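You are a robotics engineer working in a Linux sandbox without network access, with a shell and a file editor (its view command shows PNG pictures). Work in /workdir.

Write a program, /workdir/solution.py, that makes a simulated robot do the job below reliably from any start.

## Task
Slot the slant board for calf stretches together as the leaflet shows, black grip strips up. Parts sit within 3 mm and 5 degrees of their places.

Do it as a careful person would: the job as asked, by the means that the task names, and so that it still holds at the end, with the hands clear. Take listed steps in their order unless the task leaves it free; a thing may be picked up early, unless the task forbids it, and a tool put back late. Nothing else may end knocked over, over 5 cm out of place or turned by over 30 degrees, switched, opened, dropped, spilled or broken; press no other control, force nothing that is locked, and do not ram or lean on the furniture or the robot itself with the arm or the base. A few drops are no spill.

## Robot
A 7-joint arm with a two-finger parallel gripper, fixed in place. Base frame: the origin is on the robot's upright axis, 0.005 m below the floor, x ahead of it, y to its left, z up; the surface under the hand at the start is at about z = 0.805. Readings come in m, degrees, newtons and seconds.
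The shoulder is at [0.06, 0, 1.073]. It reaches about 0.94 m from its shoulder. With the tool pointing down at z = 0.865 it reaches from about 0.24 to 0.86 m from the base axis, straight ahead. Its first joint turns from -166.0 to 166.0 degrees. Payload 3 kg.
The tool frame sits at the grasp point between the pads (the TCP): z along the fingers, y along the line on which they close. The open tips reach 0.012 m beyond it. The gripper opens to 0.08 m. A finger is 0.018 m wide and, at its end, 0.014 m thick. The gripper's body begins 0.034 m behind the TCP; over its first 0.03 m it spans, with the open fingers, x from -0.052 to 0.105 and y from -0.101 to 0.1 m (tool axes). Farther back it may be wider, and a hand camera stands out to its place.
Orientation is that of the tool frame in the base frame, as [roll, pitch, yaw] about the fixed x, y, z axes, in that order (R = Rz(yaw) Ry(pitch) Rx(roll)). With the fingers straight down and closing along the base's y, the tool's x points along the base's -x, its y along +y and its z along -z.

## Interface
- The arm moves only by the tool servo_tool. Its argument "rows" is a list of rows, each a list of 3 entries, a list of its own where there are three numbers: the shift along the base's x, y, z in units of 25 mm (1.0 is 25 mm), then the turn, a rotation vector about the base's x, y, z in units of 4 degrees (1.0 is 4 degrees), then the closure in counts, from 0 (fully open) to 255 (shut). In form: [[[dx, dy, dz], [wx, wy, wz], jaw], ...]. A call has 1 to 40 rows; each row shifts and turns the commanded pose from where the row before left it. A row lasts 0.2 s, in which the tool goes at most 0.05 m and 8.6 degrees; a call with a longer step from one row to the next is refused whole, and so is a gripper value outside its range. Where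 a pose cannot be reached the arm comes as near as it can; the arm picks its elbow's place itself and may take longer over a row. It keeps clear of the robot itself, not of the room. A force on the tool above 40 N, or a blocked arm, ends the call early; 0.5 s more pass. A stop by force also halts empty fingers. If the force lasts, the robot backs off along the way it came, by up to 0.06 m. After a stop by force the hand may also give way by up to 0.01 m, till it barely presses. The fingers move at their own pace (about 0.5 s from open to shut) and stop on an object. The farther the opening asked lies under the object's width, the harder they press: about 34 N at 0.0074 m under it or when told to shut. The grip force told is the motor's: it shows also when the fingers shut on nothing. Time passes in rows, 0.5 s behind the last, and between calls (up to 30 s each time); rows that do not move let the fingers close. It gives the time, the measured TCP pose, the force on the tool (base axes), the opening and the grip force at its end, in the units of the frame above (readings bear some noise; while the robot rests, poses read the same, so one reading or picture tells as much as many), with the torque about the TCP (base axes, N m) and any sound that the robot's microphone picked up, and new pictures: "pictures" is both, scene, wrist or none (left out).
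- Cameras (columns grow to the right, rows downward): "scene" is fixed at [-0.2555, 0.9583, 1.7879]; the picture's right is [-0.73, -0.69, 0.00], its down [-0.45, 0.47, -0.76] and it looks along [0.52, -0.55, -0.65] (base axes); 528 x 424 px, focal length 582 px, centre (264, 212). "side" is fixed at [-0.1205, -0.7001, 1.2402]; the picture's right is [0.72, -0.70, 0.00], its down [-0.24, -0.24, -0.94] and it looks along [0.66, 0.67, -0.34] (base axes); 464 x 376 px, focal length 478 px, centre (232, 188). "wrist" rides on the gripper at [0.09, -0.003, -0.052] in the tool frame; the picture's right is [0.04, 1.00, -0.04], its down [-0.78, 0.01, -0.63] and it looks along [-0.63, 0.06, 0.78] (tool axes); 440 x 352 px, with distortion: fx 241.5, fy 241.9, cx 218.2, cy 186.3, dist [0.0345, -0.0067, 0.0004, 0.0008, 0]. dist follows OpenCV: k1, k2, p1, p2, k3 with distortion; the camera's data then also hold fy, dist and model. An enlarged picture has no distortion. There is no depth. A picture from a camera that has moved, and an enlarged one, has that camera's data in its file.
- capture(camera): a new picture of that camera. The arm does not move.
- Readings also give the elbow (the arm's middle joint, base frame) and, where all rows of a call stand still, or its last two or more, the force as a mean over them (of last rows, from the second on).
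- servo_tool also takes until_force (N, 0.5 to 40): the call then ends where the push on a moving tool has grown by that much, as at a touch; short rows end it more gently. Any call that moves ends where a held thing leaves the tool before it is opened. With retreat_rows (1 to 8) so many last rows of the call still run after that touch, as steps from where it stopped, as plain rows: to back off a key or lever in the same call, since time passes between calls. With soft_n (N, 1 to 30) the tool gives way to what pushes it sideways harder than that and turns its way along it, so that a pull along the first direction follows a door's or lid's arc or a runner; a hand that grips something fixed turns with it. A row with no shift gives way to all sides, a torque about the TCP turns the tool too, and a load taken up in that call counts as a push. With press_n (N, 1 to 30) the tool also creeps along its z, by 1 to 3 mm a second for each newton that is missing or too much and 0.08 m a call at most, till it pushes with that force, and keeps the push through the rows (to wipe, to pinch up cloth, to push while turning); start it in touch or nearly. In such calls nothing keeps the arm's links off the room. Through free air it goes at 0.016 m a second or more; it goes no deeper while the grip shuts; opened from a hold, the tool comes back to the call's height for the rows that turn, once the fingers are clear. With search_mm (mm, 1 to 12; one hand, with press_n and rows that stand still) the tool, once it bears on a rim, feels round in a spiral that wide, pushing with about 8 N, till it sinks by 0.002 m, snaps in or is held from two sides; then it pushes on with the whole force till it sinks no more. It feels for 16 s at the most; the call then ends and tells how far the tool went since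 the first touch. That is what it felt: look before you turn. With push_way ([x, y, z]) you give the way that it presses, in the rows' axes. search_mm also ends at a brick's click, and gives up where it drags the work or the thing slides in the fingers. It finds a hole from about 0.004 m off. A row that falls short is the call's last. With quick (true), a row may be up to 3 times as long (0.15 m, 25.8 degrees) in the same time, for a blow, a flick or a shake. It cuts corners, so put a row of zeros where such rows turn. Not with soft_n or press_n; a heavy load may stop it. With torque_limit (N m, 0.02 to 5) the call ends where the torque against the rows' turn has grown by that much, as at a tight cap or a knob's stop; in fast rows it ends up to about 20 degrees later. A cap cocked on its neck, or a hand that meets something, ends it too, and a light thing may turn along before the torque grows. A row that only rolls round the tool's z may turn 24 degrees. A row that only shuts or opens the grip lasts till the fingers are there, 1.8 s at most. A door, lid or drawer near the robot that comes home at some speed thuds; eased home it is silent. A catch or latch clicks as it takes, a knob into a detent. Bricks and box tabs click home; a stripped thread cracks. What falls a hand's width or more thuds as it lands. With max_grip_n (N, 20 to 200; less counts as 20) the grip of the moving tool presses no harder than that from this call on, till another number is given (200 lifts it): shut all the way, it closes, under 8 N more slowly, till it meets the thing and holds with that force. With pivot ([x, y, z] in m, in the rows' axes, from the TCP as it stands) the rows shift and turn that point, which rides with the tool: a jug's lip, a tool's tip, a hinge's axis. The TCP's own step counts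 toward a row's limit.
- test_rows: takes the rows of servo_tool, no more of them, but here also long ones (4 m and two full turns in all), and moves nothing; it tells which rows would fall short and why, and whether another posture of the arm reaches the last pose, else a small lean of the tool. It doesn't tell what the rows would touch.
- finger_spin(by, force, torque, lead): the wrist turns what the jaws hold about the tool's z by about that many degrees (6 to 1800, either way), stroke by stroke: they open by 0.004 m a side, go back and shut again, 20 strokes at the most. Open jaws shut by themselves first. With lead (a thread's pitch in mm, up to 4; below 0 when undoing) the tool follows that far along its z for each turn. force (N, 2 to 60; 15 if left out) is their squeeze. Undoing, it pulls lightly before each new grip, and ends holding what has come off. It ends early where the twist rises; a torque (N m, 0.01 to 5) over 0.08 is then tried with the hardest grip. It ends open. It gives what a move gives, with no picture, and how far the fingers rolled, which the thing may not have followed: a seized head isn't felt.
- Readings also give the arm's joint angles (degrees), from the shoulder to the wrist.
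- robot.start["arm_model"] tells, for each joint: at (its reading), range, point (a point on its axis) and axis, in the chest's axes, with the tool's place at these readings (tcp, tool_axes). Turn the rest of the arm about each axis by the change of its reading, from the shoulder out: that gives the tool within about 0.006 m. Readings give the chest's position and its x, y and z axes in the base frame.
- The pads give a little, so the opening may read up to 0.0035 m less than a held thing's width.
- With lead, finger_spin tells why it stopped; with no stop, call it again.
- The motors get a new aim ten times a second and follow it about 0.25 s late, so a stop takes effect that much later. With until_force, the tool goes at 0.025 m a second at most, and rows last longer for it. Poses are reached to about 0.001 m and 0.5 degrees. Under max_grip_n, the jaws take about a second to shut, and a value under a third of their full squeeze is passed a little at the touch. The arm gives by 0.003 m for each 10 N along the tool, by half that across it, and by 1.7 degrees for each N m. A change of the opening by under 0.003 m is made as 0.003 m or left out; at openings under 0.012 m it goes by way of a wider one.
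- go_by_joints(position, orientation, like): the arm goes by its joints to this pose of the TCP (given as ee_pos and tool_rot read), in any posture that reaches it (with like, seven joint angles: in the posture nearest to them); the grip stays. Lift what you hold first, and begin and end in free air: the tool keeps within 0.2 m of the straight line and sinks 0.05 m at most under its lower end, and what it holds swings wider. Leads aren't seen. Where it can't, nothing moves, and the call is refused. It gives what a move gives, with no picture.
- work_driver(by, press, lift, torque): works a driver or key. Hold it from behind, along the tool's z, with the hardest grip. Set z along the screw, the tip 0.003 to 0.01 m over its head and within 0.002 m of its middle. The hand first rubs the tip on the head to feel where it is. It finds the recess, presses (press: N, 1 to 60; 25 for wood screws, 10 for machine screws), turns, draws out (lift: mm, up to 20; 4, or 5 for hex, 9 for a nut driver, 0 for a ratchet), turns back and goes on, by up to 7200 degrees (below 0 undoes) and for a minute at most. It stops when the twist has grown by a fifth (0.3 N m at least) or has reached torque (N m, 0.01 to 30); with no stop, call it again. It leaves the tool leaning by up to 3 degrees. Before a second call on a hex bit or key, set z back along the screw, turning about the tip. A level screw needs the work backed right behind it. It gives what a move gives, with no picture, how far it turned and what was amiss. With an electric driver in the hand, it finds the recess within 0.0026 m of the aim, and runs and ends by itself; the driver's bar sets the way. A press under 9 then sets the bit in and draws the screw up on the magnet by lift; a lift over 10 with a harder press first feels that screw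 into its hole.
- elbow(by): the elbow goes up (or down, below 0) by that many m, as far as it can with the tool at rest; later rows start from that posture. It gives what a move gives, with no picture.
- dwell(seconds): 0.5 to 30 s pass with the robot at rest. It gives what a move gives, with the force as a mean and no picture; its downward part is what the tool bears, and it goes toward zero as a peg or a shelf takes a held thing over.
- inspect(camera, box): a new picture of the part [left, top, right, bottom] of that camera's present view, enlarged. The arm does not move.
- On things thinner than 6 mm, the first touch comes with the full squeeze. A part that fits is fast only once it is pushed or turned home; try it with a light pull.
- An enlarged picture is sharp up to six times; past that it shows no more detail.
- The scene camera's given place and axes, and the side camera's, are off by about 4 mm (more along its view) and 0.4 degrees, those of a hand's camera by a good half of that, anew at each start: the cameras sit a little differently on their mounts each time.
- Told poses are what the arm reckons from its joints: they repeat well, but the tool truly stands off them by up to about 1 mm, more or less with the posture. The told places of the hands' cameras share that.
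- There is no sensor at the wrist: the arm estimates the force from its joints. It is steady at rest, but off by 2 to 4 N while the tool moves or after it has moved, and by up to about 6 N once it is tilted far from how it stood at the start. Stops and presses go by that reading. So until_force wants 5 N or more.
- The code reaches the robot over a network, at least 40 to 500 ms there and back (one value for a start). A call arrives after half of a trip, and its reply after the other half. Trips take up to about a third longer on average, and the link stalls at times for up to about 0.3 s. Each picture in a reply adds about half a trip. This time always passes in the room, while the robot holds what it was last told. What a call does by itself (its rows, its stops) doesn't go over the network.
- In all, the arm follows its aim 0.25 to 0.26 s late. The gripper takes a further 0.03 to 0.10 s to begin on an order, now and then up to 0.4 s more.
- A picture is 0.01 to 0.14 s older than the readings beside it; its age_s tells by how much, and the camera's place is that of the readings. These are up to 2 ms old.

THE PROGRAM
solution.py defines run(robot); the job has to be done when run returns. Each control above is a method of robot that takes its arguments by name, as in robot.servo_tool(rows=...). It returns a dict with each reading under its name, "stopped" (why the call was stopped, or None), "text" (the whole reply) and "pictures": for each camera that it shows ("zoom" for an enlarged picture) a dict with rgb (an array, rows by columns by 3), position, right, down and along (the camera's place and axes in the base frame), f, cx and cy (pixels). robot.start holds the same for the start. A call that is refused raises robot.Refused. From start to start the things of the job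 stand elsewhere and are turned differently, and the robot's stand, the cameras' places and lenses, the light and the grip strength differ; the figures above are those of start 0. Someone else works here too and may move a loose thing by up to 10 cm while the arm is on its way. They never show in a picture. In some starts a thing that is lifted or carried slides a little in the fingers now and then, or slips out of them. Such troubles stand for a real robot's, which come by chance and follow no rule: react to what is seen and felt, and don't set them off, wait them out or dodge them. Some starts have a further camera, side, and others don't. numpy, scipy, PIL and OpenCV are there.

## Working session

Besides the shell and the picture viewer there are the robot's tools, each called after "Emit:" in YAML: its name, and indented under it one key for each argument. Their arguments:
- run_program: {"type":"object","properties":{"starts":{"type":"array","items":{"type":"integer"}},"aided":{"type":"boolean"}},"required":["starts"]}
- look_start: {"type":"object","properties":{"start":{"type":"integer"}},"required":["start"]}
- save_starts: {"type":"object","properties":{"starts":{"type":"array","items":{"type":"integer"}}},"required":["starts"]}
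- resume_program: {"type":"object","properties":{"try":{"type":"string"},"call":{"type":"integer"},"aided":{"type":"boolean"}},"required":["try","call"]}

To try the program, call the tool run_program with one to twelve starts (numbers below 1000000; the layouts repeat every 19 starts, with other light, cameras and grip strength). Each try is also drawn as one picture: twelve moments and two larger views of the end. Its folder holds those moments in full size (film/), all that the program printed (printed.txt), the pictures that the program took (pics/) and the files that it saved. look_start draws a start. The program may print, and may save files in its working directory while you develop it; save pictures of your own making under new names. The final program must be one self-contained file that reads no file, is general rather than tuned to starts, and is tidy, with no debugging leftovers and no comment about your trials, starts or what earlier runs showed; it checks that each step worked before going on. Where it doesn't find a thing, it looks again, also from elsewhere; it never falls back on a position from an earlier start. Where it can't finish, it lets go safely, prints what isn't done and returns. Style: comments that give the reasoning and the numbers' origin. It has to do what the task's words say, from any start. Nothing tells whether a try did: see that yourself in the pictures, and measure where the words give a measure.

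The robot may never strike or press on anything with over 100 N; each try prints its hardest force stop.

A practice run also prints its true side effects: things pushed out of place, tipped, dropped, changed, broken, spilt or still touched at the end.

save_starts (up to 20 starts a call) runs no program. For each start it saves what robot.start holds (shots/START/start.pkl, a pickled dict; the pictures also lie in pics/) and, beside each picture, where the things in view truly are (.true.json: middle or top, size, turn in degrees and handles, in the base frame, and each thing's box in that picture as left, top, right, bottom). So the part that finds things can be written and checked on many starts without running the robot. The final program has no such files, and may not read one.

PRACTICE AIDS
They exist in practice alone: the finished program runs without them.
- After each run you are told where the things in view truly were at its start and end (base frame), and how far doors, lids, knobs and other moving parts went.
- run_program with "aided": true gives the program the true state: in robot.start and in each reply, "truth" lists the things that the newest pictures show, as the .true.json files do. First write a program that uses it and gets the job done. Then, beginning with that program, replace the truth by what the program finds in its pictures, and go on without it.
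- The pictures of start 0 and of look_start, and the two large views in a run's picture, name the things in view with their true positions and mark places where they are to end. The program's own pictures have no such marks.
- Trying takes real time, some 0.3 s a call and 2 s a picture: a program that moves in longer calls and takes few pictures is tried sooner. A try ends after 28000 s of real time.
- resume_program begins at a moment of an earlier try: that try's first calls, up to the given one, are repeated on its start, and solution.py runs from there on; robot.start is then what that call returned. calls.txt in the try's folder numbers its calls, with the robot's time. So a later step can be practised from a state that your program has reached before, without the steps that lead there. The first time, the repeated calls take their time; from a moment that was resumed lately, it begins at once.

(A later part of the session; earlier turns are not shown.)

```bash
cd /workdir && cat src/10_geom.py src/20_parts.py src/30_vision.py
```

```text
import itertools

import cv2
import numpy as np
from scipy.spatial import ConvexHull
from scipy.spatial.transform import Rotation

# --------------------------------------------------------------------------------------
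# Poses: 4 x 4 matrices. The whole program reckons in millimetres and degrees.
# --------------------------------------------------------------------------------------

X, Y, Z = np.eye(3)
inv = np.linalg.inv
norm = np.linalg.norm


def pose(axes=np.eye(3), place=(0, 0, 0)):
    result = np.eye(4)
    result[:3, :3], result[:3, 3] = axes, place
    return result


def shift(x=0.0, y=0.0, z=0.0):
    return pose(place=(x, y, z))


def turn(vector):
    """Rotation by a rotation vector."""
    return pose(cv2.Rodrigues(np.radians(np.asarray(vector, float)))[0])


def twist(six):
    """Pose from a shift and a rotation vector."""
    return shift(*six[:3]) @ turn(six[3:])


def untwist(frame):
    return np.r_[frame[:3, 3], Rotation.from_matrix(frame[:3, :3]).as_rotvec(degrees=True)]


def carry(frame, points):
    """Points given in a frame, in that frame's parent."""
    return np.asarray(points, float) @ frame[:3, :3].T + frame[:3, 3]


def unit(vectors):
    return vectors / np.maximum(norm(vectors, axis=-1, keepdims=True), 1e-9)


def dot(a, b):
    return (a * b).sum(-1)


def bearing(vector):
    return np.degrees(np.arctan2(vector[1], vector[0]))


def wrap(angle):
    return (angle + 180) % 360 - 180


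def apart(a, b):
    """Distance and angle between two poses."""
    six = untwist(inv(a) @ b)
    return norm(six[:3]), norm(six[3:])


def lean(frame):
    """Angle between a frame's z and the upright."""
    return np.degrees(np.arccos(np.clip(frame[2, 2], -1, 1)))


# --------------------------------------------------------------------------------------
# The kit. Sizes are nominal (measured in calibrated pictures); all parts share one scale,
# which is measured on the plate. In a part's frame x is its length, y the way that the
# jaws close on it, and z up.
# --------------------------------------------------------------------------------------

PLATE = (145.0, 85.0, 20.0)     # half length, half width, thickness
BOARD = 6.0                     # half thickness of ribs and wedges
CUT = 6.5                       # half width of every slot and notch
TAB = 12.0                      # depth of a rib's tab
GAUGE = 55.0                    # notches and holes lie this far from a part's middle
BEVEL = 0.4                     # radius of the parts' edges
# Rib: place of its slot on the plate, half length of the tab, height, depth of notches.
RIBS = {"tall rib": (85.0, 36.0, 85.0, 42.5), "low rib": (-50.0, 22.0, 46.0, 23.0)}
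WEDGE_HALF, WEDGE_LOW, SLOPE = 130.0, 33.7, 20.0
WEDGE_NOTCHES = ((-50.0, 23.0), (85.0, 43.0))       # place and height
PEGS = (16.0, 56.0, 106.0, 156.0, 206.0, 256.0)     # along the slope, from its low end
PEG_RADIUS, PEG_LENGTH, HOLE_RADIUS = 3.95, 12.0, 4.7
BARS = {"heel bar": (80.0, 13.0, 34.0), "slat": (80.0, 18.0, 16.0)}   # like PLATE
STRIP = (44.0, 11.0)            # half length and half width of a slat's grip strip
FELT = 8.0                      # thickness of the felt boards that parts are laid out on


def on_slope(along):
    """Frame on a wedge's sloping edge: x uphill, z along the pegs."""
    return shift(-WEDGE_HALF, 0, WEDGE_LOW) @ turn(-SLOPE * Y) @ shift(along)


def slope_height(x):
    return WEDGE_LOW + (x + WEDGE_HALF) * np.tan(np.radians(SLOPE))


def rectangle(u0, u1, v0, v1):
    return [(u0, v0), (u1, v0), (u1, v1), (u0, v1)]


def box(xs, ys, zs):
    return np.array(list(itertools.product(xs, ys, zs)), float)


def hull(corners):
    """Planes (outward normal, offset) that bound a convex solid."""
    return np.unique(ConvexHull(corners).equations.round(6), axis=0)


def hidden(points, eye, solids, skin=0.35):
    """Which points have one of the convex solids between them and the eye.

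    The solids are shrunk by a skin, so that they don't hide their own near side."""
    result = np.zeros(len(points), bool)
    for planes in solids:
        outside = points @ planes[:, :3].T + planes[:, 3] + skin
        rate = (eye - points) @ planes[:, :3].T
        rate[abs(rate) < 1e-9] = 1e-9
        crossing = -outside / rate
        enter = np.where(rate < 0, crossing, 0).max(1).clip(0)
        result |= enter < np.where(rate > 0, crossing, 1).min(1).clip(max=1)
    return result


def depth_in(points, solids):
    """How deep each point lies in the solids (below 0: at least that far outside)."""
    return np.max([-(points @ p[:, :3].T + p[:, 3]).max(-1) for p in solids], axis=0)


# Kinds of edge. Any straight line in the room passes for a lengthwise edge; a part is told
# by its short and round ones. Creases (between two faces that both show) may be faint.
LONG, SHORT, ROUND, CREASE = range(4)
WALNUT, PALE, TEAL, BLACK = range(4)


class Shape:
    """What a camera can see of a part: points on its edges and on its coloured faces."""

    SPACING = 2.5

    def __init__(self):
        # An edge point is a row: place, tangent, the normals of its two faces, the way to
        # its darker side if that is known, the signed radius if it is a peg's outline, and
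        # its kind.
        self.edges = np.zeros((0, 17))
        self.patches = np.zeros((0, 6))     # place and normal
        self.colours = np.zeros(0, int)
        self.solids, self.lines = [], []
        self.corners = np.zeros((0, 3))

    def line(self, start, end, face_a, face_b, dark=0 * Z, radius=0.0):
        start, end = np.array(start, float), np.array(end, float)
        length = norm(end - start)
        # Corners blur into the next edge, so the points keep 1.5 mm from them.
        along = np.linspace(1.5, length - 1.5, max(int(length / self.SPACING), 3))
        kind = ROUND if radius else LONG if abs(end - start)[0] > 30 else SHORT
        if length > 40:
            self.lines.append((start, end, np.add(face_a, face_b)))
        rest = np.r_[unit(end - start), face_a, face_b, dark, radius, kind]
        points = start + along[:, None] * unit(end - start)
        self.edges = np.r_[self.edges, np.c_[points, np.tile(rest, (len(along), 1))]]

    def outline(self, profile, half):
        """Edges of a board cut to an anticlockwise profile in x and z."""
        points = np.array([(x, 0, z) for x, z in profile], float)
        ends = np.roll(points, -1, axis=0)
        normals = np.cross(unit(ends - points), -Y)
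        for i, (point, end) in enumerate(zip(points, ends)):
            self.line(point - half * Y, point + half * Y, normals[i], normals[i - 1])
            for side in (-Y, Y):
                self.line(point + half * side, end + half * side, normals[i], side)

    def block(self, profile, half):
        corners = np.array([(x, y, z) for x, z in profile for y in (-half, half)], float)
        self.solids.append(hull(corners))
        self.corners = np.r_[self.corners, corners]

    def dark_rectangle(self, x, half_x, half_y):
        corners = [(u, v, 0) for u, v in rectangle(x - half_x, x + half_x, -half_y, half_y)]
        for start, end in zip(corners, corners[1:] + corners[:1]):
            self.line(start, end, Z, Z, np.cross(Z, unit(np.subtract(end, start))))

    def hole(self, x, z, face):
        angles = np.arange(20) * np.pi / 10
        out = np.c_[np.cos(angles), np.sin(angles), 0 * angles]
        rim = np.c_[(x, 0, z) + HOLE_RADIUS * out, np.cross(Z, out),
                    np.tile(np.r_[face, face], (20, 1)), -out,
                    np.tile([0, ROUND], (20, 1))]
        self.edges = np.r_[self.edges, rim]

    def paint(self, colour, normal, points):
        rows = np.c_[points, np.tile(normal, (len(points), 1))]
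        self.patches = np.r_[self.patches, rows]
        self.colours = np.r_[self.colours, [colour] * len(points)]

    def edges_from(self, eye):
        """The edge points that show from the eye, their tangents, dark sides and kinds."""
        points, tangents, face_a, face_b, dark, radius, kind = np.split(
            self.edges, (3, 6, 9, 12, 15, 16), axis=1)
        sight = unit(eye - points)
        across = unit(np.cross(tangents, sight))
        facing_a, facing_b, ridge = dot(face_a, sight), dot(face_b, sight), face_a + face_b
        rim = facing_a * facing_b < 0
        crease = ~rim & (dot(face_a, face_b) < 0.9)
        outward = across * np.sign(dot(across, ridge))[:, None]
        points = points + across * radius
        # A crease next to a face seen edge-on can't be told from that face's outline.
        shows = rim | (radius[:, 0] != 0) | (np.minimum(facing_a, facing_b) > 0.22)
        shows &= abs(dot(tangents, sight)) < 0.93
        shows[shows] = ~hidden(points[shows], eye, self.solids)
        points = points + BEVEL * (rim[:, None] * (outward - ridge)
                                   - 0.3 * crease[:, None] * ridge)
        kind = np.where(crease, CREASE, kind[:, 0])
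        return points[shows], tangents[shows], dark[shows], kind[shows]


def plate_shape():
    """Origin in the middle of the top; x leads away from the teal stripe."""
    length, width, thickness = PLATE
    shape = Shape()
    shape.outline(rectangle(-length, length, -thickness, 0), width)
    shape.block(rectangle(-length, length, -thickness, 0), width)
    # Its foot melts into its shadow; of the long top edges every third point is enough.
    shape.edges = shape.edges[shape.edges[:, 2] > -thickness][::3]
    for x, tab, _, _ in RIBS.values():
        shape.dark_rectangle(x, CUT, tab + 0.5)
    shape.line((-134.3, -width, 0), (-134.3, width, 0), Z, Z)
    shape.paint(TEAL, Z, box([-139.5], np.linspace(-75, 75, 12), [0]))
    shape.paint(WALNUT, Z, box([-120, -80, -20, 45, 110, 135], [-75, 0, 75], [0]))
    return shape


def rib_shape(name):
    """Origin in the middle of the shoulders, which come to rest on the plate."""
    _, tab, top, depth = RIBS[name]
    end, inner, outer, floor = 77.0, GAUGE - CUT, GAUGE + CUT, top - depth
    half = [(tab, -TAB), (tab, 0), (end, 0), (end, top), (outer, top), (outer, floor),
            (inner, floor), (inner, top)]
    shape = Shape()
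    shape.outline(half + [(-x, z) for x, z in half[::-1]], BOARD)
    for limits in ((-end, end, 0, floor), (-inner, inner, 0, top), (outer, end, 0, top),
                   (-end, -outer, 0, top), (-tab, tab, -TAB, floor)):
        shape.block(rectangle(*limits), BOARD)
    xs = [-70, -40, -20, 0, 20, 40, 70]
    shape.paint(WALNUT, Z, box(xs, [0], [top]))
    for side in (-1, 1):
        shape.paint(WALNUT, side * Y, box(xs, [side * BOARD], [10, top - 8]))
    return shape


def wedge_shape():
    """Origin in the middle of the foot; x leads to the high end."""
    end = WEDGE_HALF
    (low_x, low_z), (high_x, high_z) = WEDGE_NOTCHES
    profile = [(-end, 0)]
    for x, z in WEDGE_NOTCHES:
        profile += [(x - CUT, 0), (x - CUT, z), (x + CUT, z), (x + CUT, 0)]
    shape = Shape()
    shape.outline(profile + [(end, 0), (end, slope_height(end)), (-end, WEDGE_LOW)], BOARD)
    for x0, x1, z in ((-end, low_x - CUT, 0), (low_x + CUT, high_x - CUT, 0),
                      (high_x + CUT, end, 0), (-end, 0, low_z), (0, end, high_z)):
        shape.block([(x0, z), (x1, z), (x1, slope_height(x1)), (x0, slope_height(x0))], BOARD)
    for along in PEGS:
        # The last 2 mm of a peg are tapered.
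        foot, neck, tip = carry(on_slope(along), box([0], [0], [0, 10, PEG_LENGTH]))
        shape.corners = np.r_[shape.corners, [tip]]
        for side in (-1, 1):
            shape.line(foot, neck, 0 * Z, 0 * Z, radius=side * PEG_RADIUS)
    xs = np.array([-120, -95, -70, -25, 5, 35, 60, 105, 122])
    shape.paint(PALE, on_slope(0)[:3, 2], np.c_[xs, 0 * xs, slope_height(xs)])
    for side in (-1, 1):
        for zs in (0 * xs + 10, slope_height(xs) - 10):
            shape.paint(PALE, side * Y, np.c_[xs, 0 * xs + side * BOARD, zs])
    return shape


def bar_shape(name):
    """Origin in the middle of the top."""
    length, width, height = BARS[name]
    shape = Shape()
    shape.outline(rectangle(-length, length, -height, 0), width)
    shape.block(rectangle(-length, length, -height, 0), width)
    for x in (-GAUGE, GAUGE):
        shape.hole(x, 0, Z)
        shape.hole(x, -height, -Z)
    colour = PALE if name == "slat" else TEAL
    xs, ys = [-72, -40, -20, 0, 20, 40, 72], [-width / 2, width / 2]
    if name == "slat":
        shape.dark_rectangle(0, *STRIP)
        shape.paint(BLACK, Z, box([-36, -18, 0, 18, 36], [-5, 5], [0]))
        shape.paint(PALE, Z, box([-72, -64, 64, 72], ys, [0]))
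        shape.paint(PALE, Z, box([-30, 0, 30], [-14.5, 14.5], [0]))
    else:
        shape.paint(colour, Z, box(xs, ys, [0]))
    shape.paint(colour, -Z, box(xs, ys, [-height]))
    for side in (-1, 1):
        shape.paint(colour, side * Y, box(xs, [side * width], [-height / 2]))
    return shape


SHAPES = {"plate": plate_shape(), "wedge": wedge_shape(),
          **{name: rib_shape(name) for name in RIBS},
          **{name: bar_shape(name) for name in BARS}}

# The hand, in the tool's frame. A finger is 14.5 thick over its last 18 mm, then it flares.
TIP, FINGER, FINGER_HALF_WIDTH, FULLY_OPEN = 12.0, 14.5, 9.0, 80.0


def hand_blocks(opening):
    """Corners of the convex blocks that make up fingers, body and wrist."""
    blocks = [box([-32, 32], [-102, 102], [-105, -34]), box([-48, 48], [-48, 48], [-260, -105])]
    for side in (-1, 1):
        pad, xs = opening / 2, [-FINGER_HALF_WIDTH, FINGER_HALF_WIDTH]
        tip_ys = [side * pad, side * (pad + FINGER)]
        blocks.append(box(xs, tip_ys, [TIP - 19, TIP]))
        blocks.append(np.r_[box(xs, tip_ys, [TIP - 19]),
                            box([-11, 11], [side * (pad + 10), side * (pad + 27)], [-36, -24])])
    return blocks


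# --------------------------------------------------------------------------------------
# Seeing: a coarse search by edges and colours, then a fit of the model's edges.
# --------------------------------------------------------------------------------------

class Part:
    """A part of the kit. Its pose is in the base frame or, while held, in the tool's."""

    def __init__(self, name, frame, scale, held=False):
        self.name, self.pose, self.scale, self.held = name, frame, scale, held
        self.shape = SHAPES[name]
        self.score = 0.0

    def at(self, frame, held=False):
        return Part(self.name, frame, self.scale, held)

    def stretched(self, tool=None):
        """The pose with the scale in it: from nominal sizes to the base frame."""
        frame = tool @ self.pose if self.held else self.pose
        return frame @ np.diag([self.scale] * 3 + [1])

    def solids(self, tool=None):
        back = inv(self.stretched(tool)) * self.scale
        return [planes @ back for planes in self.shape.solids]

    def corners(self, tool=None):
        return carry(self.stretched(tool), self.shape.corners)

    def middle(self):
        corners = self.shape.corners
        return carry(self.stretched(), (corners.min(0) + corners.max(0)) / 2)
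< truncated lines 359-387 >
... the camera's frame."""
        lens, size = self.lens, self.size
        ratio = np.clip(points[:, :2] / np.maximum(points[:, 2:], 1), -1.3, 1.3)
        bulge = 1 + lens.get("dist", [0])[0] * dot(ratio, ratio)[:, None]
        pixels = ratio * bulge * lens["f"] + (lens["cx"], lens["cy"])
        low, high = np.clip([pixels.min(0) - 8, pixels.max(0) + 8], 0, size)
        half = size * np.clip(((high - low) / size).max(), 0.2, 1) / 2
        middle = np.clip((low + high) / 2, half, size - half)
        return [int(value) for value in (*(middle - half), *(middle + half))]


def camera_pose(picture):
    axes = np.c_[picture["right"], picture["down"], picture["along"]]
    return pose(Rotation.from_matrix(axes).as_matrix(), 1000 * np.array(picture["position"]))


class View:
    """An enlarged (so undistorted) picture, with the hand's state when it was taken."""

    DIRECTIONS = 8
    # Brightness and two colour differences. Colour counts more, as shadows have none.
    OPPONENT = np.array([[1 / 3, 1 / 3, 1 / 3], [0.9, -0.9, 0], [0.4, 0.4, -0.8]], np.float32)

    def __init__(self, picture, camera, tool, robot_blocks):
        self.camera, self.tool = camera, tool
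        self.told = camera_pose(picture)
        self.focal = picture["f"]
        self.centre = np.array([picture["cx"], picture["cy"]]) - 0.5
        self.rgb = cv2.GaussianBlur(np.asarray(picture["rgb"], np.float32), (0, 0), 0.6)
        self.size = np.array(self.rgb.shape[1::-1])
        self.hand = [hull(block) for block in robot_blocks]
        self.maps = {}

    @property
    def pose(self):
        return self.told @ self.camera.error

    @property
    def eye(self):
        return self.pose[:3, 3]

    def project(self, points):
        local = carry(inv(self.pose), points)
        return local[..., :2] / np.maximum(local[..., 2:], 1) * self.focal + self.centre

    def frames(self, pixels, margin=3):
        return ((pixels > margin) & (pixels < self.size - 1 - margin)).all(-1)

    def shows(self, points, others=()):
        """Which points are in the picture, behind neither the hand nor the other parts."""
        result = self.frames(self.project(points))
        result[result] = ~hidden(points[result], self.eye, self.hand, skin=-2.5)
        solids = [planes for other in others for planes in other.solids(self.tool)]
        result[result] = ~hidden(points[result], self.eye, solids, skin=-0.3)
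        return result

    def edge_points(self, part, others=()):
        """Shape.edges_from for this picture; the points are still in the part's frame."""
        frame = part.stretched(self.tool)
        rows = part.shape.edges_from(carry(inv(frame), self.eye))
        shows = self.shows(carry(frame, rows[0]), [o for o in others if o is not part])
        return [row[shows] for row in rows]

    def colours(self, rgb):
        """How well pixels go with each of the kit's four colours, from 0 to 1.

        The bounds are wide, for the light, the camera and the wood all vary."""
        red, green, blue = np.moveaxis(np.log(rgb + 8), -1, 0)
        bright = (red + green + blue) / 3 - np.log(self.camera.grey)
        walnut = ramp(red - green, 0.06, 0.16) * ramp(bright, 0.1, -0.2)
        pale = ramp(bright, -0.6, -0.25) * ramp(red - blue, 0.05, 0.25)
        teal = ramp(green - red, 0.05, 0.25) * ramp(abs(green - blue), 0.45, 0.25)
        black = ramp(bright, -0.05, -0.35) * ramp(abs(red - blue), 0.7, 0.45)
        return np.array([walnut * ramp(red - blue, 0.25, 0.42), pale, teal, black])

    def look_up(self, x, y, layers, distance, cell):
        """Read coarse maps of the picture, whose pixels are `cell` mm wide at the distance,
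        along the rays (x, y, 1). The first layers tell how near an edge of each direction
        is, the next ones the colours. Also returns where the picture is clear."""
        shrink = max(round(cell * self.focal / distance), 1)
        if shrink not in self.maps:
            rgb = cv2.resize(self.rgb, None, fx=1 / shrink, fy=1 / shrink, interpolation=cv2.INTER_AREA)
            tone = np.log(rgb + 15) @ self.OPPONENT.T
            by_x, by_y = cv2.Sobel(tone, -1, 1, 0) / 4, cv2.Sobel(tone, -1, 0, 1) / 4
            cosine, sine = dot(by_x, by_x) - dot(by_y, by_y), 2 * dot(by_x, by_y)
            power = np.hypot(cosine, sine)
            # Wood grain gives steps of up to 10 %, which count half.
            strength, normal = power / (power + 0.1 ** 2), np.arctan2(sine, cosine) / 2
            edges = [strength * np.sin(normal - k * np.pi / self.DIRECTIONS) ** 8
                     for k in range(self.DIRECTIONS)]
            edges = [cv2.GaussianBlur(cv2.dilate(edge, None), (0, 0), 0.8) for edge in edges]
            clear = np.pad(np.ones(np.subtract(power.shape, 2), np.uint8), 1)
            self.maps[shrink] = np.r_[edges, self.colours(rgb)].astype(np.float32) * clear, clear
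        maps, clear = self.maps[shrink]
        column, row = (np.clip((ray * self.focal + centre + 0.5) / shrink, 0, size - 1).astype(np.int32)
                       for ray, centre, size in zip((x, y), self.centre.tolist(), clear.shape[::-1]))
        index = row * clear.shape[1] + column
        return maps.take(index + layers * clear.size), clear.take(index)

    def direction(self, x, y):
        """The layer for edges that run along (x, y)."""
        return np.rint(np.arctan2(y, x) * (self.DIRECTIONS / np.pi)).astype(np.int32) % self.DIRECTIONS


def facing_patches(part, view):
    """The part's colour patches that face the camera, in the base frame."""
    frame = part.stretched(view.tool)
    points, normals = np.split(part.shape.patches, 2, axis=1)
    facing = dot(normals, unit(carry(inv(frame), view.eye) - points)) > 0.3
    return carry(frame, points[facing]), part.shape.colours[facing]


def likeness(part, frames, views, cell=2.0):
    """How well the views go with the part in each of many poses, roughly, from 0 to 1."""
    shape = part.shape
    rows = np.concatenate([thinned(shape.edges[shape.edges[:, -1] == kind], 28)
                           for kind in (LONG, SHORT)]).astype(np.float32)
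    points, tangents, face_a, face_b = np.split(rows[:, :12], 4, axis=1)
    patches, normals = np.split(shape.patches.astype(np.float32), 2, axis=1)
    total, seen = 0.0, 0.5
    for view in views:
        local = (inv(view.pose) @ frames).astype(np.float32)
        axes, places = local[:, :3, :3], local[:, :3, 3:] / np.float32(part.scale)
        eyes = -(axes * places).sum(1)
        distance = norm(frames[0, :3, 3] - view.eye)

        def turned(vectors):
            return (axes.reshape(-1, 3) @ vectors.T).reshape(len(frames), 3, -1)

        def rays(points):
            x, y, z = np.moveaxis(turned(points) + places, 1, 0)
            return x / np.maximum(z, 1), y / np.maximum(z, 1)

        x, y = rays(points)
        along = turned(tangents)
        layers = view.direction(along[:, 0] - x * along[:, 2], along[:, 1] - y * along[:, 2])
        near, clear = view.look_up(x, y, layers, distance, cell)
        shows = clear & ((eyes @ face_a.T > dot(points, face_a)) | (eyes @ face_b.T > dot(points, face_b)))
        sums, counts = (values.reshape(len(frames), 2, -1).sum(2) for values in (near * shows, shows))
        score, share = np.sqrt((sums / (counts + 1)).prod(1)), clear.mean(1)
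        agree, clear = view.look_up(*rays(patches), View.DIRECTIONS + shape.colours, distance, cell)
        shows = clear & (eyes @ normals.T - dot(patches, normals) > 0.25 * distance)
        for colour in set(shape.colours):
            some = shows & (shape.colours == colour)
            score *= ((agree * some).sum(1) + 1) / (some.sum(1) + 1)
        total, seen = total + share * score, seen + share
    return total / seen


class Match:
    """Edges of the picture that lie within `reach` pixels of a part's edge points."""

    def __init__(self, view, part, others, reach_mm, least_reach=2.0):
        self.view, self.part = view, part
        points, tangents, dark, self.kinds = view.edge_points(part, others)
        self.points = points
        if not len(points):
            return
        frame = part.stretched(view.tool)
        places = carry(frame, points)
        pixels = view.project(places)
        along = unit(view.project(carry(frame, points + 0.1 * tangents)) - pixels)
        self.normals = normals = along[:, ::-1] * (1, -1)
        darker = np.sign(dot(view.project(carry(frame, points + 0.1 * dark)) - pixels, normals))
        self.per_mm = view.focal / norm(places - view.eye, axis=1)
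        reach = np.clip(reach_mm * self.per_mm, least_reach, 40)[:, None]
        self.reach = reach[:, 0]
        steps = np.arange(-np.ceil(reach.max()) - 1, np.ceil(reach.max()) + 1.1, 0.5)
        # Three parallel cuts across each edge point, averaged against the grain.
        cuts = (pixels[:, None, None] + steps[:, None, None] * normals[:, None, None]
                + np.array([[-1.5], [0], [1.5]]) * along[:, None, None])
        profile = sample(view.rgb, cuts, cv2.INTER_CUBIC).mean(2) @ View.OPPONENT.T
        change = profile[:, 2:] - profile[:, :-2]
        size = norm(change, axis=2)
        before, here, after = size[:, :-2], size[:, 1:-1], size[:, 2:]
        contrast = here / (profile[:, 2:-2, 0] + 40)
        peak = (here >= before) & (here > after) & (abs(steps[2:-2]) <= reach)
        peak &= change[:, 1:-1, 0] * darker[:, None] <= 0
        merit = peak * contrast ** 0.7 * np.exp(-(steps[2:-2] / reach) ** 2)
        best = np.arange(len(points)), merit.argmax(1)
        curve = np.minimum(before[best] - 2 * here[best] + after[best], -1e-6)
        self.offsets = steps[2:-2][best[1]] + np.clip(
            0.25 * (before[best] - after[best]) / curve, -0.5, 0.5)
        self.pixels = pixels + self.offsets[:, None] * normals
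        # Below 1 % a pixel an edge is lost in the camera's grain.
        self.weights = peak[best] * ramp(contrast[best], 0.008, 0.05)

    def errors(self):
        """Distances to the matched edges in pixels, and how they change with the part's
        pose, the camera's pose and the scale."""
        view, part = self.view, self.part
        to_camera = inv(view.pose) @ part.stretched(view.tool)
        local = carry(to_camera, self.points)
        ratio = local[:, :2] / local[:, 2:]
        errors = dot(ratio * view.focal + view.centre - self.pixels, self.normals)
        slope = np.c_[self.normals, -dot(ratio, self.normals)] * view.focal / local[:, 2:]
        own = slope @ to_camera[:3, :3] / part.scale
        by_part = np.c_[own, np.radians(np.cross(self.points * part.scale, own))]
        by_camera = -np.c_[slope, np.radians(np.cross(local, slope))]
        return errors, by_part, by_camera, dot(own, self.points)


def fit(parts, views, slack, others=(), reaches=(4, 2.5, 1.5, 1, 0.6), camera_slack=None,
        scale_slack=1e-6):
    """Move the parts until their edges lie on those in the pictures.

    slack says how far each part may be from its pose, along and about its own axes. With
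    camera_slack, the camera of the last view is corrected too; with scale_slack, the scale."""
    count, camera = len(parts), views[-1].camera
    firsts = [part.pose for part in parts]
    first_error, first_scale = camera.error, parts[0].scale
    stiffness = 1 / np.r_[np.broadcast_to(slack, (count, 6)).ravel(),
                          camera_slack or [1e-4] * 6, scale_slack] ** 2
    everything = list(parts) + [other for other in others if other not in parts]
    for reach in reaches:
        matches = [(k, Match(view, part, everything, reach))
                   for k, part in enumerate(parts) for view in views]
        for _ in range(4):
            gone = [untwist(inv(first) @ part.pose) for first, part in zip(firsts, parts)]
            gone += [untwist(inv(first_error) @ camera.error), [parts[0].scale - first_scale]]
            curvature, gradient = np.diag(stiffness), stiffness * np.concatenate(gone)
            for k, match in matches:
                if len(match.points):
                    errors, by_part, by_camera, by_scale = match.errors()
                    slopes = np.c_[by_part, by_camera * (match.view.camera is camera), by_scale]
                    # Cauchy weights: a point that has caught a foreign edge counts little.
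                    weights = match.weights / (1 + (4 * errors / match.reach) ** 2)
                    # However sharp the picture, the model is no better than some 0.3 mm,
                    # and some ten neighbouring points share their error.
                    weights = 0.1 * weights / (0.5 ** 2 + (0.3 * match.per_mm) ** 2)
                    columns = np.r_[6 * k:6 * k + 6, 6 * count:6 * count + 7]
                    curvature[np.ix_(columns, columns)] += slopes.T * weights @ slopes
                    gradient[columns] += slopes.T @ (weights * errors)
            step = -np.linalg.solve(curvature, gradient)
            for k, part in enumerate(parts):
                part.pose = part.pose @ twist(step[6 * k:6 * k + 6])
                part.scale += step[-1]
            if camera_slack:
                camera.error = camera.error @ twist(step[-7:-1])


def judge(part, views, others=(), within=0.5):
    """How well the pictures bear out the part's pose, from 0 to 1: by the shares of each
    kind of edge point that have an edge `within` so many mm (or a pixel), and the shares
    of each colour's patches that have their colour."""
    hits, agree = {}, {}
    for view in views:
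        match = Match(view, part, others, 4 * within, least_reach=3.5)
        if len(match.points):
            near = abs(match.offsets) < np.maximum(within * match.per_mm, 0.8)
            for kind, hit in zip(match.kinds, near * ramp(match.weights, 0, 0.5)):
                hits.setdefault(kind, []).append(hit)
        patches, colours = facing_patches(part, view)
        shows = view.shows(patches, [other for other in others if other is not part])
        if shows.any():
            likeness = view.colours(sample(view.rgb, view.project(patches[shows])))
            for k, colour in enumerate(colours[shows]):
                agree.setdefault(colour, []).append(likeness[colour, k])
    # A handful of points could match anything, so each kind starts with a few misses.
    kinds = [kind for kind in (LONG, SHORT, ROUND) if len(hits.get(kind, ())) > 5]
    if len(kinds) < 2:
        return 0.0
    edges = np.prod([sum(hits[kind]) / (len(hits[kind]) + 3) for kind in kinds])
    return edges ** (1 / len(kinds)) * np.prod([np.mean(v) for v in agree.values()])


def clash(part, others):
    """Whether the part takes up the same room as one of the others."""
    for other in others:
        for a, b in ((part, other), (other, part)):
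            points, normals = np.split(a.shape.patches, 2, axis=1)
            if (depth_in(carry(a.stretched(), points - 4 * normals), b.solids()) > -2).mean() > 0.1:
                return True
    return False
```

```bash
cd /workdir && sed -n 28,64p src/30_vision.py; cat src/35_find.py src/40_arm.py src/45_plan.py
```

```text
    def middle(self):
        corners = self.shape.corners
        return carry(self.stretched(), (corners.min(0) + corners.max(0)) / 2)


def ramp(values, zero, one):
    return np.clip((values - zero) / (one - zero), 0, 1)


def thinned(rows, count):
    return rows[np.linspace(0, len(rows) - 1, count).round().astype(int)]


def sample(image, pixels, how=cv2.INTER_LINEAR):
    """The image at an array of (column, row), of any shape."""
    flat = pixels.reshape(len(pixels), -1, 2).astype(np.float32)
    values = cv2.remap(image, flat, None, how, borderMode=cv2.BORDER_REPLICATE)
    return values.reshape(pixels.shape[:-1] + image.shape[2:])


class Camera:
    """A camera's lens, how it sits off its told pose, and the mean grey of its pictures."""

    def __init__(self, name="wrist", picture=None):
        self.name = name
        self.lens = picture and {key: value for key, value in picture.items() if key != "rgb"}
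        self.size = picture and np.array(picture["rgb"].shape[1::-1])
        self.error = np.eye(4)
        self.grey = 128.0

    def crop(self, points):
        """The box of pixels that frames the points, given in the camera's frame."""
        lens, size = self.lens, self.size
        ratio = np.clip(points[:, :2] / np.maximum(points[:, 2:], 1), -1.3, 1.3)
        bulge = 1 + lens.get("dist", [0])[0] * dot(ratio, ratio)[:, None]
        pixels = ratio * bulge * lens["f"] + (lens["cx"], lens["cy"])


# Scores of judge(): true parts get 0.6 to 0.95, look-alikes in the room about half of that.
SURE, LIKELY = 0.65, 0.45


def best(frames, scores, count):
    return frames[np.argsort(-scores)[:count]]


def polish(part, frames, views, slack, cell=2.0):
    """The likeliest of the poses, after they have been jiggled by less and less."""
    dice = np.random.default_rng(0)
    middle = shift(*part.at(np.eye(4)).middle())
    for share, count in ((1, 12), (0.7, 8), (0.5, 4), (0.3, 2)):
        frames = best(frames, likeness(part, frames, views, cell), count)
        steps = dice.normal(size=(40, 6)) * slack * share
        steps[0] = 0
        jiggles = np.array([middle @ twist(step) @ inv(middle) for step in steps])
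        frames = (frames[:, None] @ jiggles).reshape(-1, 4, 4)
    scores = likeness(part, frames, views, cell)
    found = part.at(frames[scores.argmax()])
    found.score = scores.max()
    return found


class Line:
    """A straight edge in the room: seen in the first of the views, placed by the others."""

    def __init__(self, pixels, view, views, table):
        rays = np.c_[(pixels - view.centre) / view.focal, [1, 1]] @ view.pose[:3, :3].T
        heights = table + np.arange(-12.0, 270, 3)
        heights = heights[heights < view.eye[2] - 100]
        ends = view.eye + rays[:, None] * ((heights - view.eye[2]) / rays[:, 2:])[..., None]
        helpers = [other for other in views if other is not view
                   and other.frames(other.project(ends[:, 15])).all()]
        self.views = [view] + sorted(helpers, key=lambda other: norm(other.eye - view.eye))[:4]
        # Try every pair of heights for its two ends that is no steeper than 50 degrees.
        first, last = np.nonzero(abs(heights[:, None] - heights) < 1.2 * norm(ends[0, 0] - ends[1, 0]))
        support = np.zeros(len(first))
        for other in self.views[1:]:
            local = carry(inv(other.pose), ends).astype(np.float32)
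            a, b = local[..., :2] / np.maximum(local[..., 2:], 1)
            along = b[last] - a[first]
            x, y = (a[first] + along * np.linspace(0.05, 0.95, 6, dtype=np.float32)[:, None, None]).T
            near, _ = other.look_up(x, y, other.direction(*along.T)[:, None], 1, 0)
            support += near.mean(1) / len(self.views)
        k = support.argmax()
        self.ends = np.array([ends[0, first[k]], ends[1, last[k]]])
        self.length = norm(self.ends[1] - self.ends[0])
        self.worth = support[k] ** 2 * min(self.length, 160)
        beside = 2.5 * unit(pixels[1] - pixels[0])[::-1] * (1, -1)
        sides = np.linspace(*pixels, 8) + [[beside], [-beside]]
        self.colours = view.colours(sample(view.rgb, sides)).mean(2).max(1)

    def poses(self, part, table):
        """All poses above the table in which the line is a piece of one of the part's edges."""
        way, middle = unit(self.ends[1] - self.ends[0]), self.ends.mean(0)
        level = unit(np.cross(Z, way))
        sight = unit(self.views[0].eye - middle)
        rolls = np.array([turn(angle * X) for angle in range(0, 360, 15 if part.name in BARS else 5)])
        rolls = np.concatenate([pose(np.c_[sign * way, level, sign * np.cross(way, level)], middle) @ rolls
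                                for sign in (-1, 1)])
        rolls = rolls[rolls[:, :3, 1] @ sight > -0.6]
        frames = [np.zeros((0, 4, 4))]
        for start, end, ridge in part.shape.lines:
            play = part.scale * norm(end - start) - self.length
            own = pose(np.c_[unit(end - start), unit(ridge), unit(np.cross(end - start, ridge))],
                       part.scale * (start + end) / 2)
            if play > -8 and (start[1] > 0 or part.name in ("plate", "wedge")):
                frames += [rolls @ (shift(slide) @ inv(own))
                           for slide in np.linspace(-play / 2, play / 2, int(abs(play) / 7) + 2)]
        frames = np.concatenate(frames)
        lowest = (frames[:, 2, :3] @ part.shape.corners.T).min(1) * part.scale + frames[:, 2, 3]
        return frames[lowest > table - 15]


def lines_in(views, table):
    """The straight edges above the table, the longest and clearest first."""
    lines = []
    for view in views:
        tone = (16 * np.sqrt(view.rgb.mean(2))).astype(np.uint8)
        segments = cv2.createLineSegmentDetector(0, 0.8, 0.6, 1.0).detect(tone)[0]
        for pixels in () if segments is None else segments.reshape(-1, 2, 2).astype(float):
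            rays = unit(np.c_[(pixels - view.centre) / view.focal, [1, 1]] @ view.pose[:3, :3].T)
            spots = rays[:, :2] / np.minimum(rays[:, 2:], -0.01) * (table - view.eye[2])
            if rays[:, 2].max() < -0.5 and norm(spots[1] - spots[0]) > 40:
                lines.append(Line(pixels, view, views, table))
    return sorted((line for line in lines if line.ends[:, 2].max() > table + 5 and line.worth > 0),
                  key=lambda line: -line.worth)


def find_parts(views, wanted, scale, table, known):
    """As many of the wanted parts as the views show besides the known ones."""
    found, tried = [], []

    def chosen(least):
        parts = []
        for part in sorted(found, key=lambda p: -p.score):
            room = wanted.count(part.name) - [p.name for p in parts].count(part.name)
            if part.score > least and room and not clash(part, known + parts):
                parts.append(part)
        return parts

    sure = []
    for line in lines_in(views, table):
        if len(sure) == len(wanted) or len(tried) > 150:
            break
        solids = [planes for part in known + sure for planes in part.solids()]
        if (solids and depth_in(line.ends, solids).min() > -5) or any(
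                min(abs(ends - line.ends).max(), abs(ends[::-1] - line.ends).max()) < 8 for ends in tried):
            continue
        names = [name for name in set(wanted) if line.colours[SHAPES[name].colours].max() > 0.3]
        tried += [line.ends] if names else []
        for name in sorted(names):
            part = Part(name, np.eye(4), scale)
            frames = line.poses(part, table)
            if len(frames):
                frames = best(frames, likeness(part, frames, line.views[:1]), 100)
                if likeness(part, frames, line.views).max() < 0.2:
                    continue
                part = polish(part, frames, line.views, [2, 2, 2, 3, 1.5, 1.5])
                if part.score > 0.3 and not clash(part, known):
                    part.rough = part.score; part.rank = len(tried)
                    fit([part], line.views, 5, known + sure)
                    part.score = judge(part, line.views, known + sure)
                    found.append(part)
        sure = chosen(0.75)
    return chosen(LIKELY)

# --------------------------------------------------------------------------------------
# The arm and its camera.
# --------------------------------------------------------------------------------------

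class Trouble(Exception):
    """A step did not work."""


DOWN = turn(180 * Y)    # fingers down, the camera looking along +x


def tool_axes(heading, pitch=0.0):
    """The camera looks towards the heading; pitch turns it further down."""
    return turn(heading * Z) @ turn(pitch * Y) @ DOWN


def between(a, b, share):
    return a @ twist(untwist(inv(a) @ b) * share)


class Arm:
    def __init__(self, robot):
        self.robot = robot
        self.take(robot.start)
        # Rows count from the commanded pose, which the sticky joints miss by some 0.5 mm.
        self.aim = self.pose
        self.jaw = self.counts(self.opening)
        model = robot.start["arm_model"]
        self.shoulder = 1000 * (np.array(robot.start["chest position"]) + model["point"][0])
        pictures = robot.start["pictures"]
        self.mount = inv(self.pose) @ camera_pose(pictures["wrist"])
        self.camera = Camera("wrist", pictures["wrist"])

    def take(self, reply):
        self.reply = reply
        self.pose = pose(Rotation.from_euler("xyz", reply["tool_rot"], degrees=True).as_matrix(),
                         1000 * np.array(reply["ee_pos"]))
        self.opening = 1000 * reply["gripper_width"]
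        self.force = np.array(reply["wrist_force"])

    @staticmethod
    def counts(opening):
        return int(np.clip(round(255 * (1 - opening / FULLY_OPEN)), 0, 255))

    def send(self, frames, **options):
        """One row for each pose. Returns why the arm stopped early, or None."""
        for first in range(0, len(frames), 40):
            path = [self.aim] + frames[first:first + 40]
            rows = [[((b - a)[:3, 3] / 25).tolist(), (untwist(b @ inv(a))[3:] / 4).tolist(), self.jaw]
                    for a, b in zip(path, path[1:])]
            self.take(self.robot.servo_tool(rows=rows, **options))
            if self.reply["stopped"]:
                self.aim = self.pose
                return self.reply["stopped"]
            self.aim = path[-1]
        return None

    def move(self, goal, speed=150.0, **options):
        """Straight to the goal, at so many mm a second."""
        distance, angle = apart(self.aim, goal)
        count = int(max(distance / (0.2 * speed), angle / min(speed / 10, 8))) + 1
        return self.send([between(self.aim, goal, (k + 1) / count) for k in range(count)],
                         **options)

    def nudge(self, step, speed=25.0, **options):
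        return self.move(shift(*step) @ self.aim, speed, **options)

    def set_jaws(self, opening, **options):
        self.jaw = self.counts(opening)
        self.send([self.aim] * 2, **options)

    def polar(self, frame):
        """A tool pose as bearing from the shoulder, reach, height, turn of the hand against
        that bearing, and tilt. The wrist turns from -119 to 209 degrees in these terms."""
        out = frame[:3, 3] - self.shoulder
        tilt = np.cross(-Z, frame[:3, 2])
        tilt = unit(tilt) * np.degrees(np.arccos(np.clip(-frame[2, 2], -1, 1)))
        heading = bearing(-(turn(-tilt) @ frame)[:3, 0])
        azimuth = bearing(out)
        return np.r_[azimuth, norm(out[:2]), frame[2, 3], wrap(heading - azimuth - 45) + 45,
                     carry(turn(-azimuth * Z), tilt)]

    def from_polar(self, polar):
        azimuth, reach, height, hand = polar[:4]
        return (shift(*self.shoulder[:2]) @ turn(azimuth * Z) @ shift(reach, 0, height)
                @ turn(polar[4:]) @ tool_axes(hand))

    def spare_reach(self, frame):
        """How much farther the arm could stretch. Its last bend lies 207 mm behind the
        TCP, and the links from there to the shoulder add up to 807 mm."""
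        wrist = carry(frame, -207 * Z) - self.shoulder
        along = wrist @ frame[:3, 2]
        return 719 - np.hypot(np.sqrt(wrist @ wrist - along ** 2) - 88, along)

    def drawn_in(self, frame, spare=15.0):
        """The pose, moved towards the robot as far as it takes to be in easy reach."""
        polar = self.polar(frame)
        while self.spare_reach(self.from_polar(polar)) < spare:
            polar[1] -= 2
        return self.from_polar(polar)

    def travel(self, goal, height):
        """Round the robot to the goal, crossing over at no less than the height."""
        start, end = self.polar(self.aim), self.polar(goal)
        stations = [start]
        for polar in (start, end):
            raised = shift(z=max(height - polar[2], 0)) @ self.from_polar(polar)
            stations.append(self.polar(self.drawn_in(raised)))
        stations = np.array(stations + [end])
        # Rows of at most 42 mm and 7.5 degrees, the first and last ones shorter.
        legs = np.diff(stations, axis=0)
        lengths = norm(np.c_[np.radians(legs[:, 0]) * stations[:, 1].max(), legs[:, 1:3]], axis=1)
        angles = abs(legs[:, 0] + legs[:, 3]) + norm(legs[:, 4:], axis=1) + abs(legs[:, 0]) / 2
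        marks = np.r_[0, np.cumsum(np.maximum(lengths / 42, angles / 7.5) + 1e-6)]
        steps = np.r_[0.3, 0.6, np.ones(int(marks[-1])), 0.6, 0.3]
        moments = np.cumsum(steps) / steps.sum() * marks[-1]
        path = np.transpose([np.interp(moments, marks, column) for column in stations.T])
        stopped = self.send([self.from_polar(polar) for polar in path])
        if stopped:
            raise Trouble(f"the arm stopped on its way ({stopped})")
        # With no load on the tool, a lasting gap between aim and pose is an error in the aim.
        self.aim = between(self.aim, self.pose, 0.25)

    def viewpoint(self, point, distance, heading, pitch):
        """A tool pose that has the point in the middle of the camera's clear field, which
        lies 28 degrees off the fingers."""
        axes = tool_axes(heading, pitch)
        ahead = self.mount[:3, 3] + carry(turn(-28 * Y), distance * Z)
        return self.leant_in(shift(*(point - carry(axes, ahead))) @ axes, point)

    def leant_in(self, frame, point, spare=20.0):
        """The pose, swung about the point towards the robot until it is in easy reach."""
        swing = turn(unit(np.cross(point - self.shoulder, Z)))
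        for _ in range(45):
            if self.spare_reach(frame) < spare:
                frame = shift(*point) @ swing @ shift(*-point) @ frame
        return self.drawn_in(frame)

    def look(self, points, camera=None):
        """A picture enlarged to frame the points, from a fixed camera or else the hand's."""
        blocks = [carry(self.pose, block) for block in hand_blocks(self.opening)]
        if camera:
            place = camera_pose(camera.lens) @ camera.error
            cube = box([-1, 1], [-1, 1], [-1, 1])
            joints = self.shoulder, 1000 * np.array(self.reply["elbow"]), carry(self.pose, -230 * Z)
            blocks += [np.r_[a + 65 * cube, b + 65 * cube] for a, b in zip(joints, joints[1:])]
            blocks.append(carry(self.pose, box([0, 112], [-24, 24], [-90, -38])))
        else:
            camera, place = self.camera, self.pose @ self.mount
        reply = self.robot.inspect(camera=camera.name, box=camera.crop(carry(inv(place), points)))
        return View(reply["pictures"]["zoom"], camera, self.pose, blocks)

    def settle(self, goal, points, axis):
        """Nudge the tool until the points (in its frame) are within 0.8 mm of where the goal
        has them, seen along the axis. The joints stick and jump, so it gets no better."""
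        for _ in range(2):
            misses = carry(goal, points) - carry(self.pose, points)
            misses -= np.outer(misses @ axis, axis)
            if norm(misses, axis=1).max() < 0.8:
                return
            spin = untwist(goal @ inv(self.pose))[3:] @ axis
            middle = carry(self.pose, points).mean(0)
            self.send([shift(*(middle + 0.4 * misses.mean(0))) @ turn(0.4 * spin * axis)
                       @ shift(*-middle) @ self.aim])

    def stir(self, way, advance, radius):
        """Advance while circling three times, out to the radius and back to the middle."""
        side = unit(np.cross(way, self.aim[:3, 0]))
        rows = np.arange(1, 27)
        radii = np.interp(rows, [1, 24, 26], [0.45 * radius, radius, 0])
        depths = np.interp(rows, [0, 2, 20], [0, 0.4 * advance, advance])
        return self.send([shift(*(carry(turn(45 * row * way), size * side) + depth * way)) @ self.aim
                          for row, size, depth in zip(rows, radii, depths)])


# --------------------------------------------------------------------------------------
# Where the parts go, and how they are gripped.
# --------------------------------------------------------------------------------------

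def leaflet(scale, near_side):
    """Steps 2 to 6 of the leaflet: each part's name and pose in the plate's frame.

    The tall rib goes first, because beside the low one it is in the hand's way. The slats
    go from the heel bar upwards, so the uphill finger always has room."""
    steps = [(name, shift(x) @ turn(90 * Z)) for name, (x, *_) in RIBS.items()]
    steps += [("wedge", shift(y=side * GAUGE)) for side in (near_side, -near_side)]
    for name, along in zip(["heel bar"] + ["slat"] * 5, PEGS):
        steps.append((name, on_slope(along) @ shift(z=BARS[name][2]) @ turn(90 * Z)))
    return [(name, pose(frame[:3, :3], frame[:3, 3] * scale)) for name, frame in steps]


def twins(name, frame):
    """The poses in which a part looks and fits the same."""
    return [frame] if name == "wedge" else [frame, frame @ turn(180 * Z)]


def grip_width(part):
    return 2 * part.scale * (BARS[part.name][1] if part.name in BARS else BOARD)


def grip_base(part):
    """Frame on the part's top edge above its centre of mass, so that it hangs level."""
    if part.name == "wedge":
        frame = on_slope(160)
    else:
        frame = shift(z=RIBS[part.name][2] if part.name in RIBS else 0)
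    return pose(frame[:3, :3], frame[:3, 3] * part.scale)


def hand_points(opening, camera_x):
    """Points all over the hand's underside, camera included, in the tool's frame."""
    points = [box(np.linspace(-30, 30, 5), np.linspace(-102, 102, 35), [-34, -55]),
              box(camera_x + np.linspace(-22, 22, 5), np.linspace(-22, 22, 8), [-42])]
    for out, z in ((0, TIP), (FINGER / 2, TIP), (FINGER, TIP), (FINGER, TIP - 10),
                   (FINGER, TIP - 19), (21, -16), (27, -24)):
        points.append(box([-FINGER_HALF_WIDTH, 0, FINGER_HALF_WIDTH],
                          [-opening / 2 - out, opening / 2 + out], [z]))
    return np.concatenate(points)


def entry_tilt(below, scale, depth):
    """How a slat, gripped `depth` below its top, gets onto its pegs: the angle by which it
    leans uphill, and the height of its underside above the slope when it is let go.

    The gap to the part below is narrower than a finger (9 mm at the heel bar, 14 mm at a
    slat). Leaning lifts the downhill fingertip over that part while the pegs are already in
    the holes. This is the least lean that gets them half in, or else as deep as they go."""
    _, half, height = np.multiply(BARS["slat"], scale)
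    _, their_half, their_height = np.multiply(BARS[below], scale)
    wall = scale * (PEGS[1] - PEGS[0] if below == "heel bar" else PEGS[2] - PEGS[1]) - their_half
    angles = np.radians(np.arange(36))
    over = their_height + 0.5 - (height - depth) / np.cos(angles) - wall * np.tan(angles)
    heights = np.maximum(half * np.sin(angles), over).clip(scale * PEG_LENGTH / 2)
    return np.degrees(angles[heights.argmin()]), heights.min()
```

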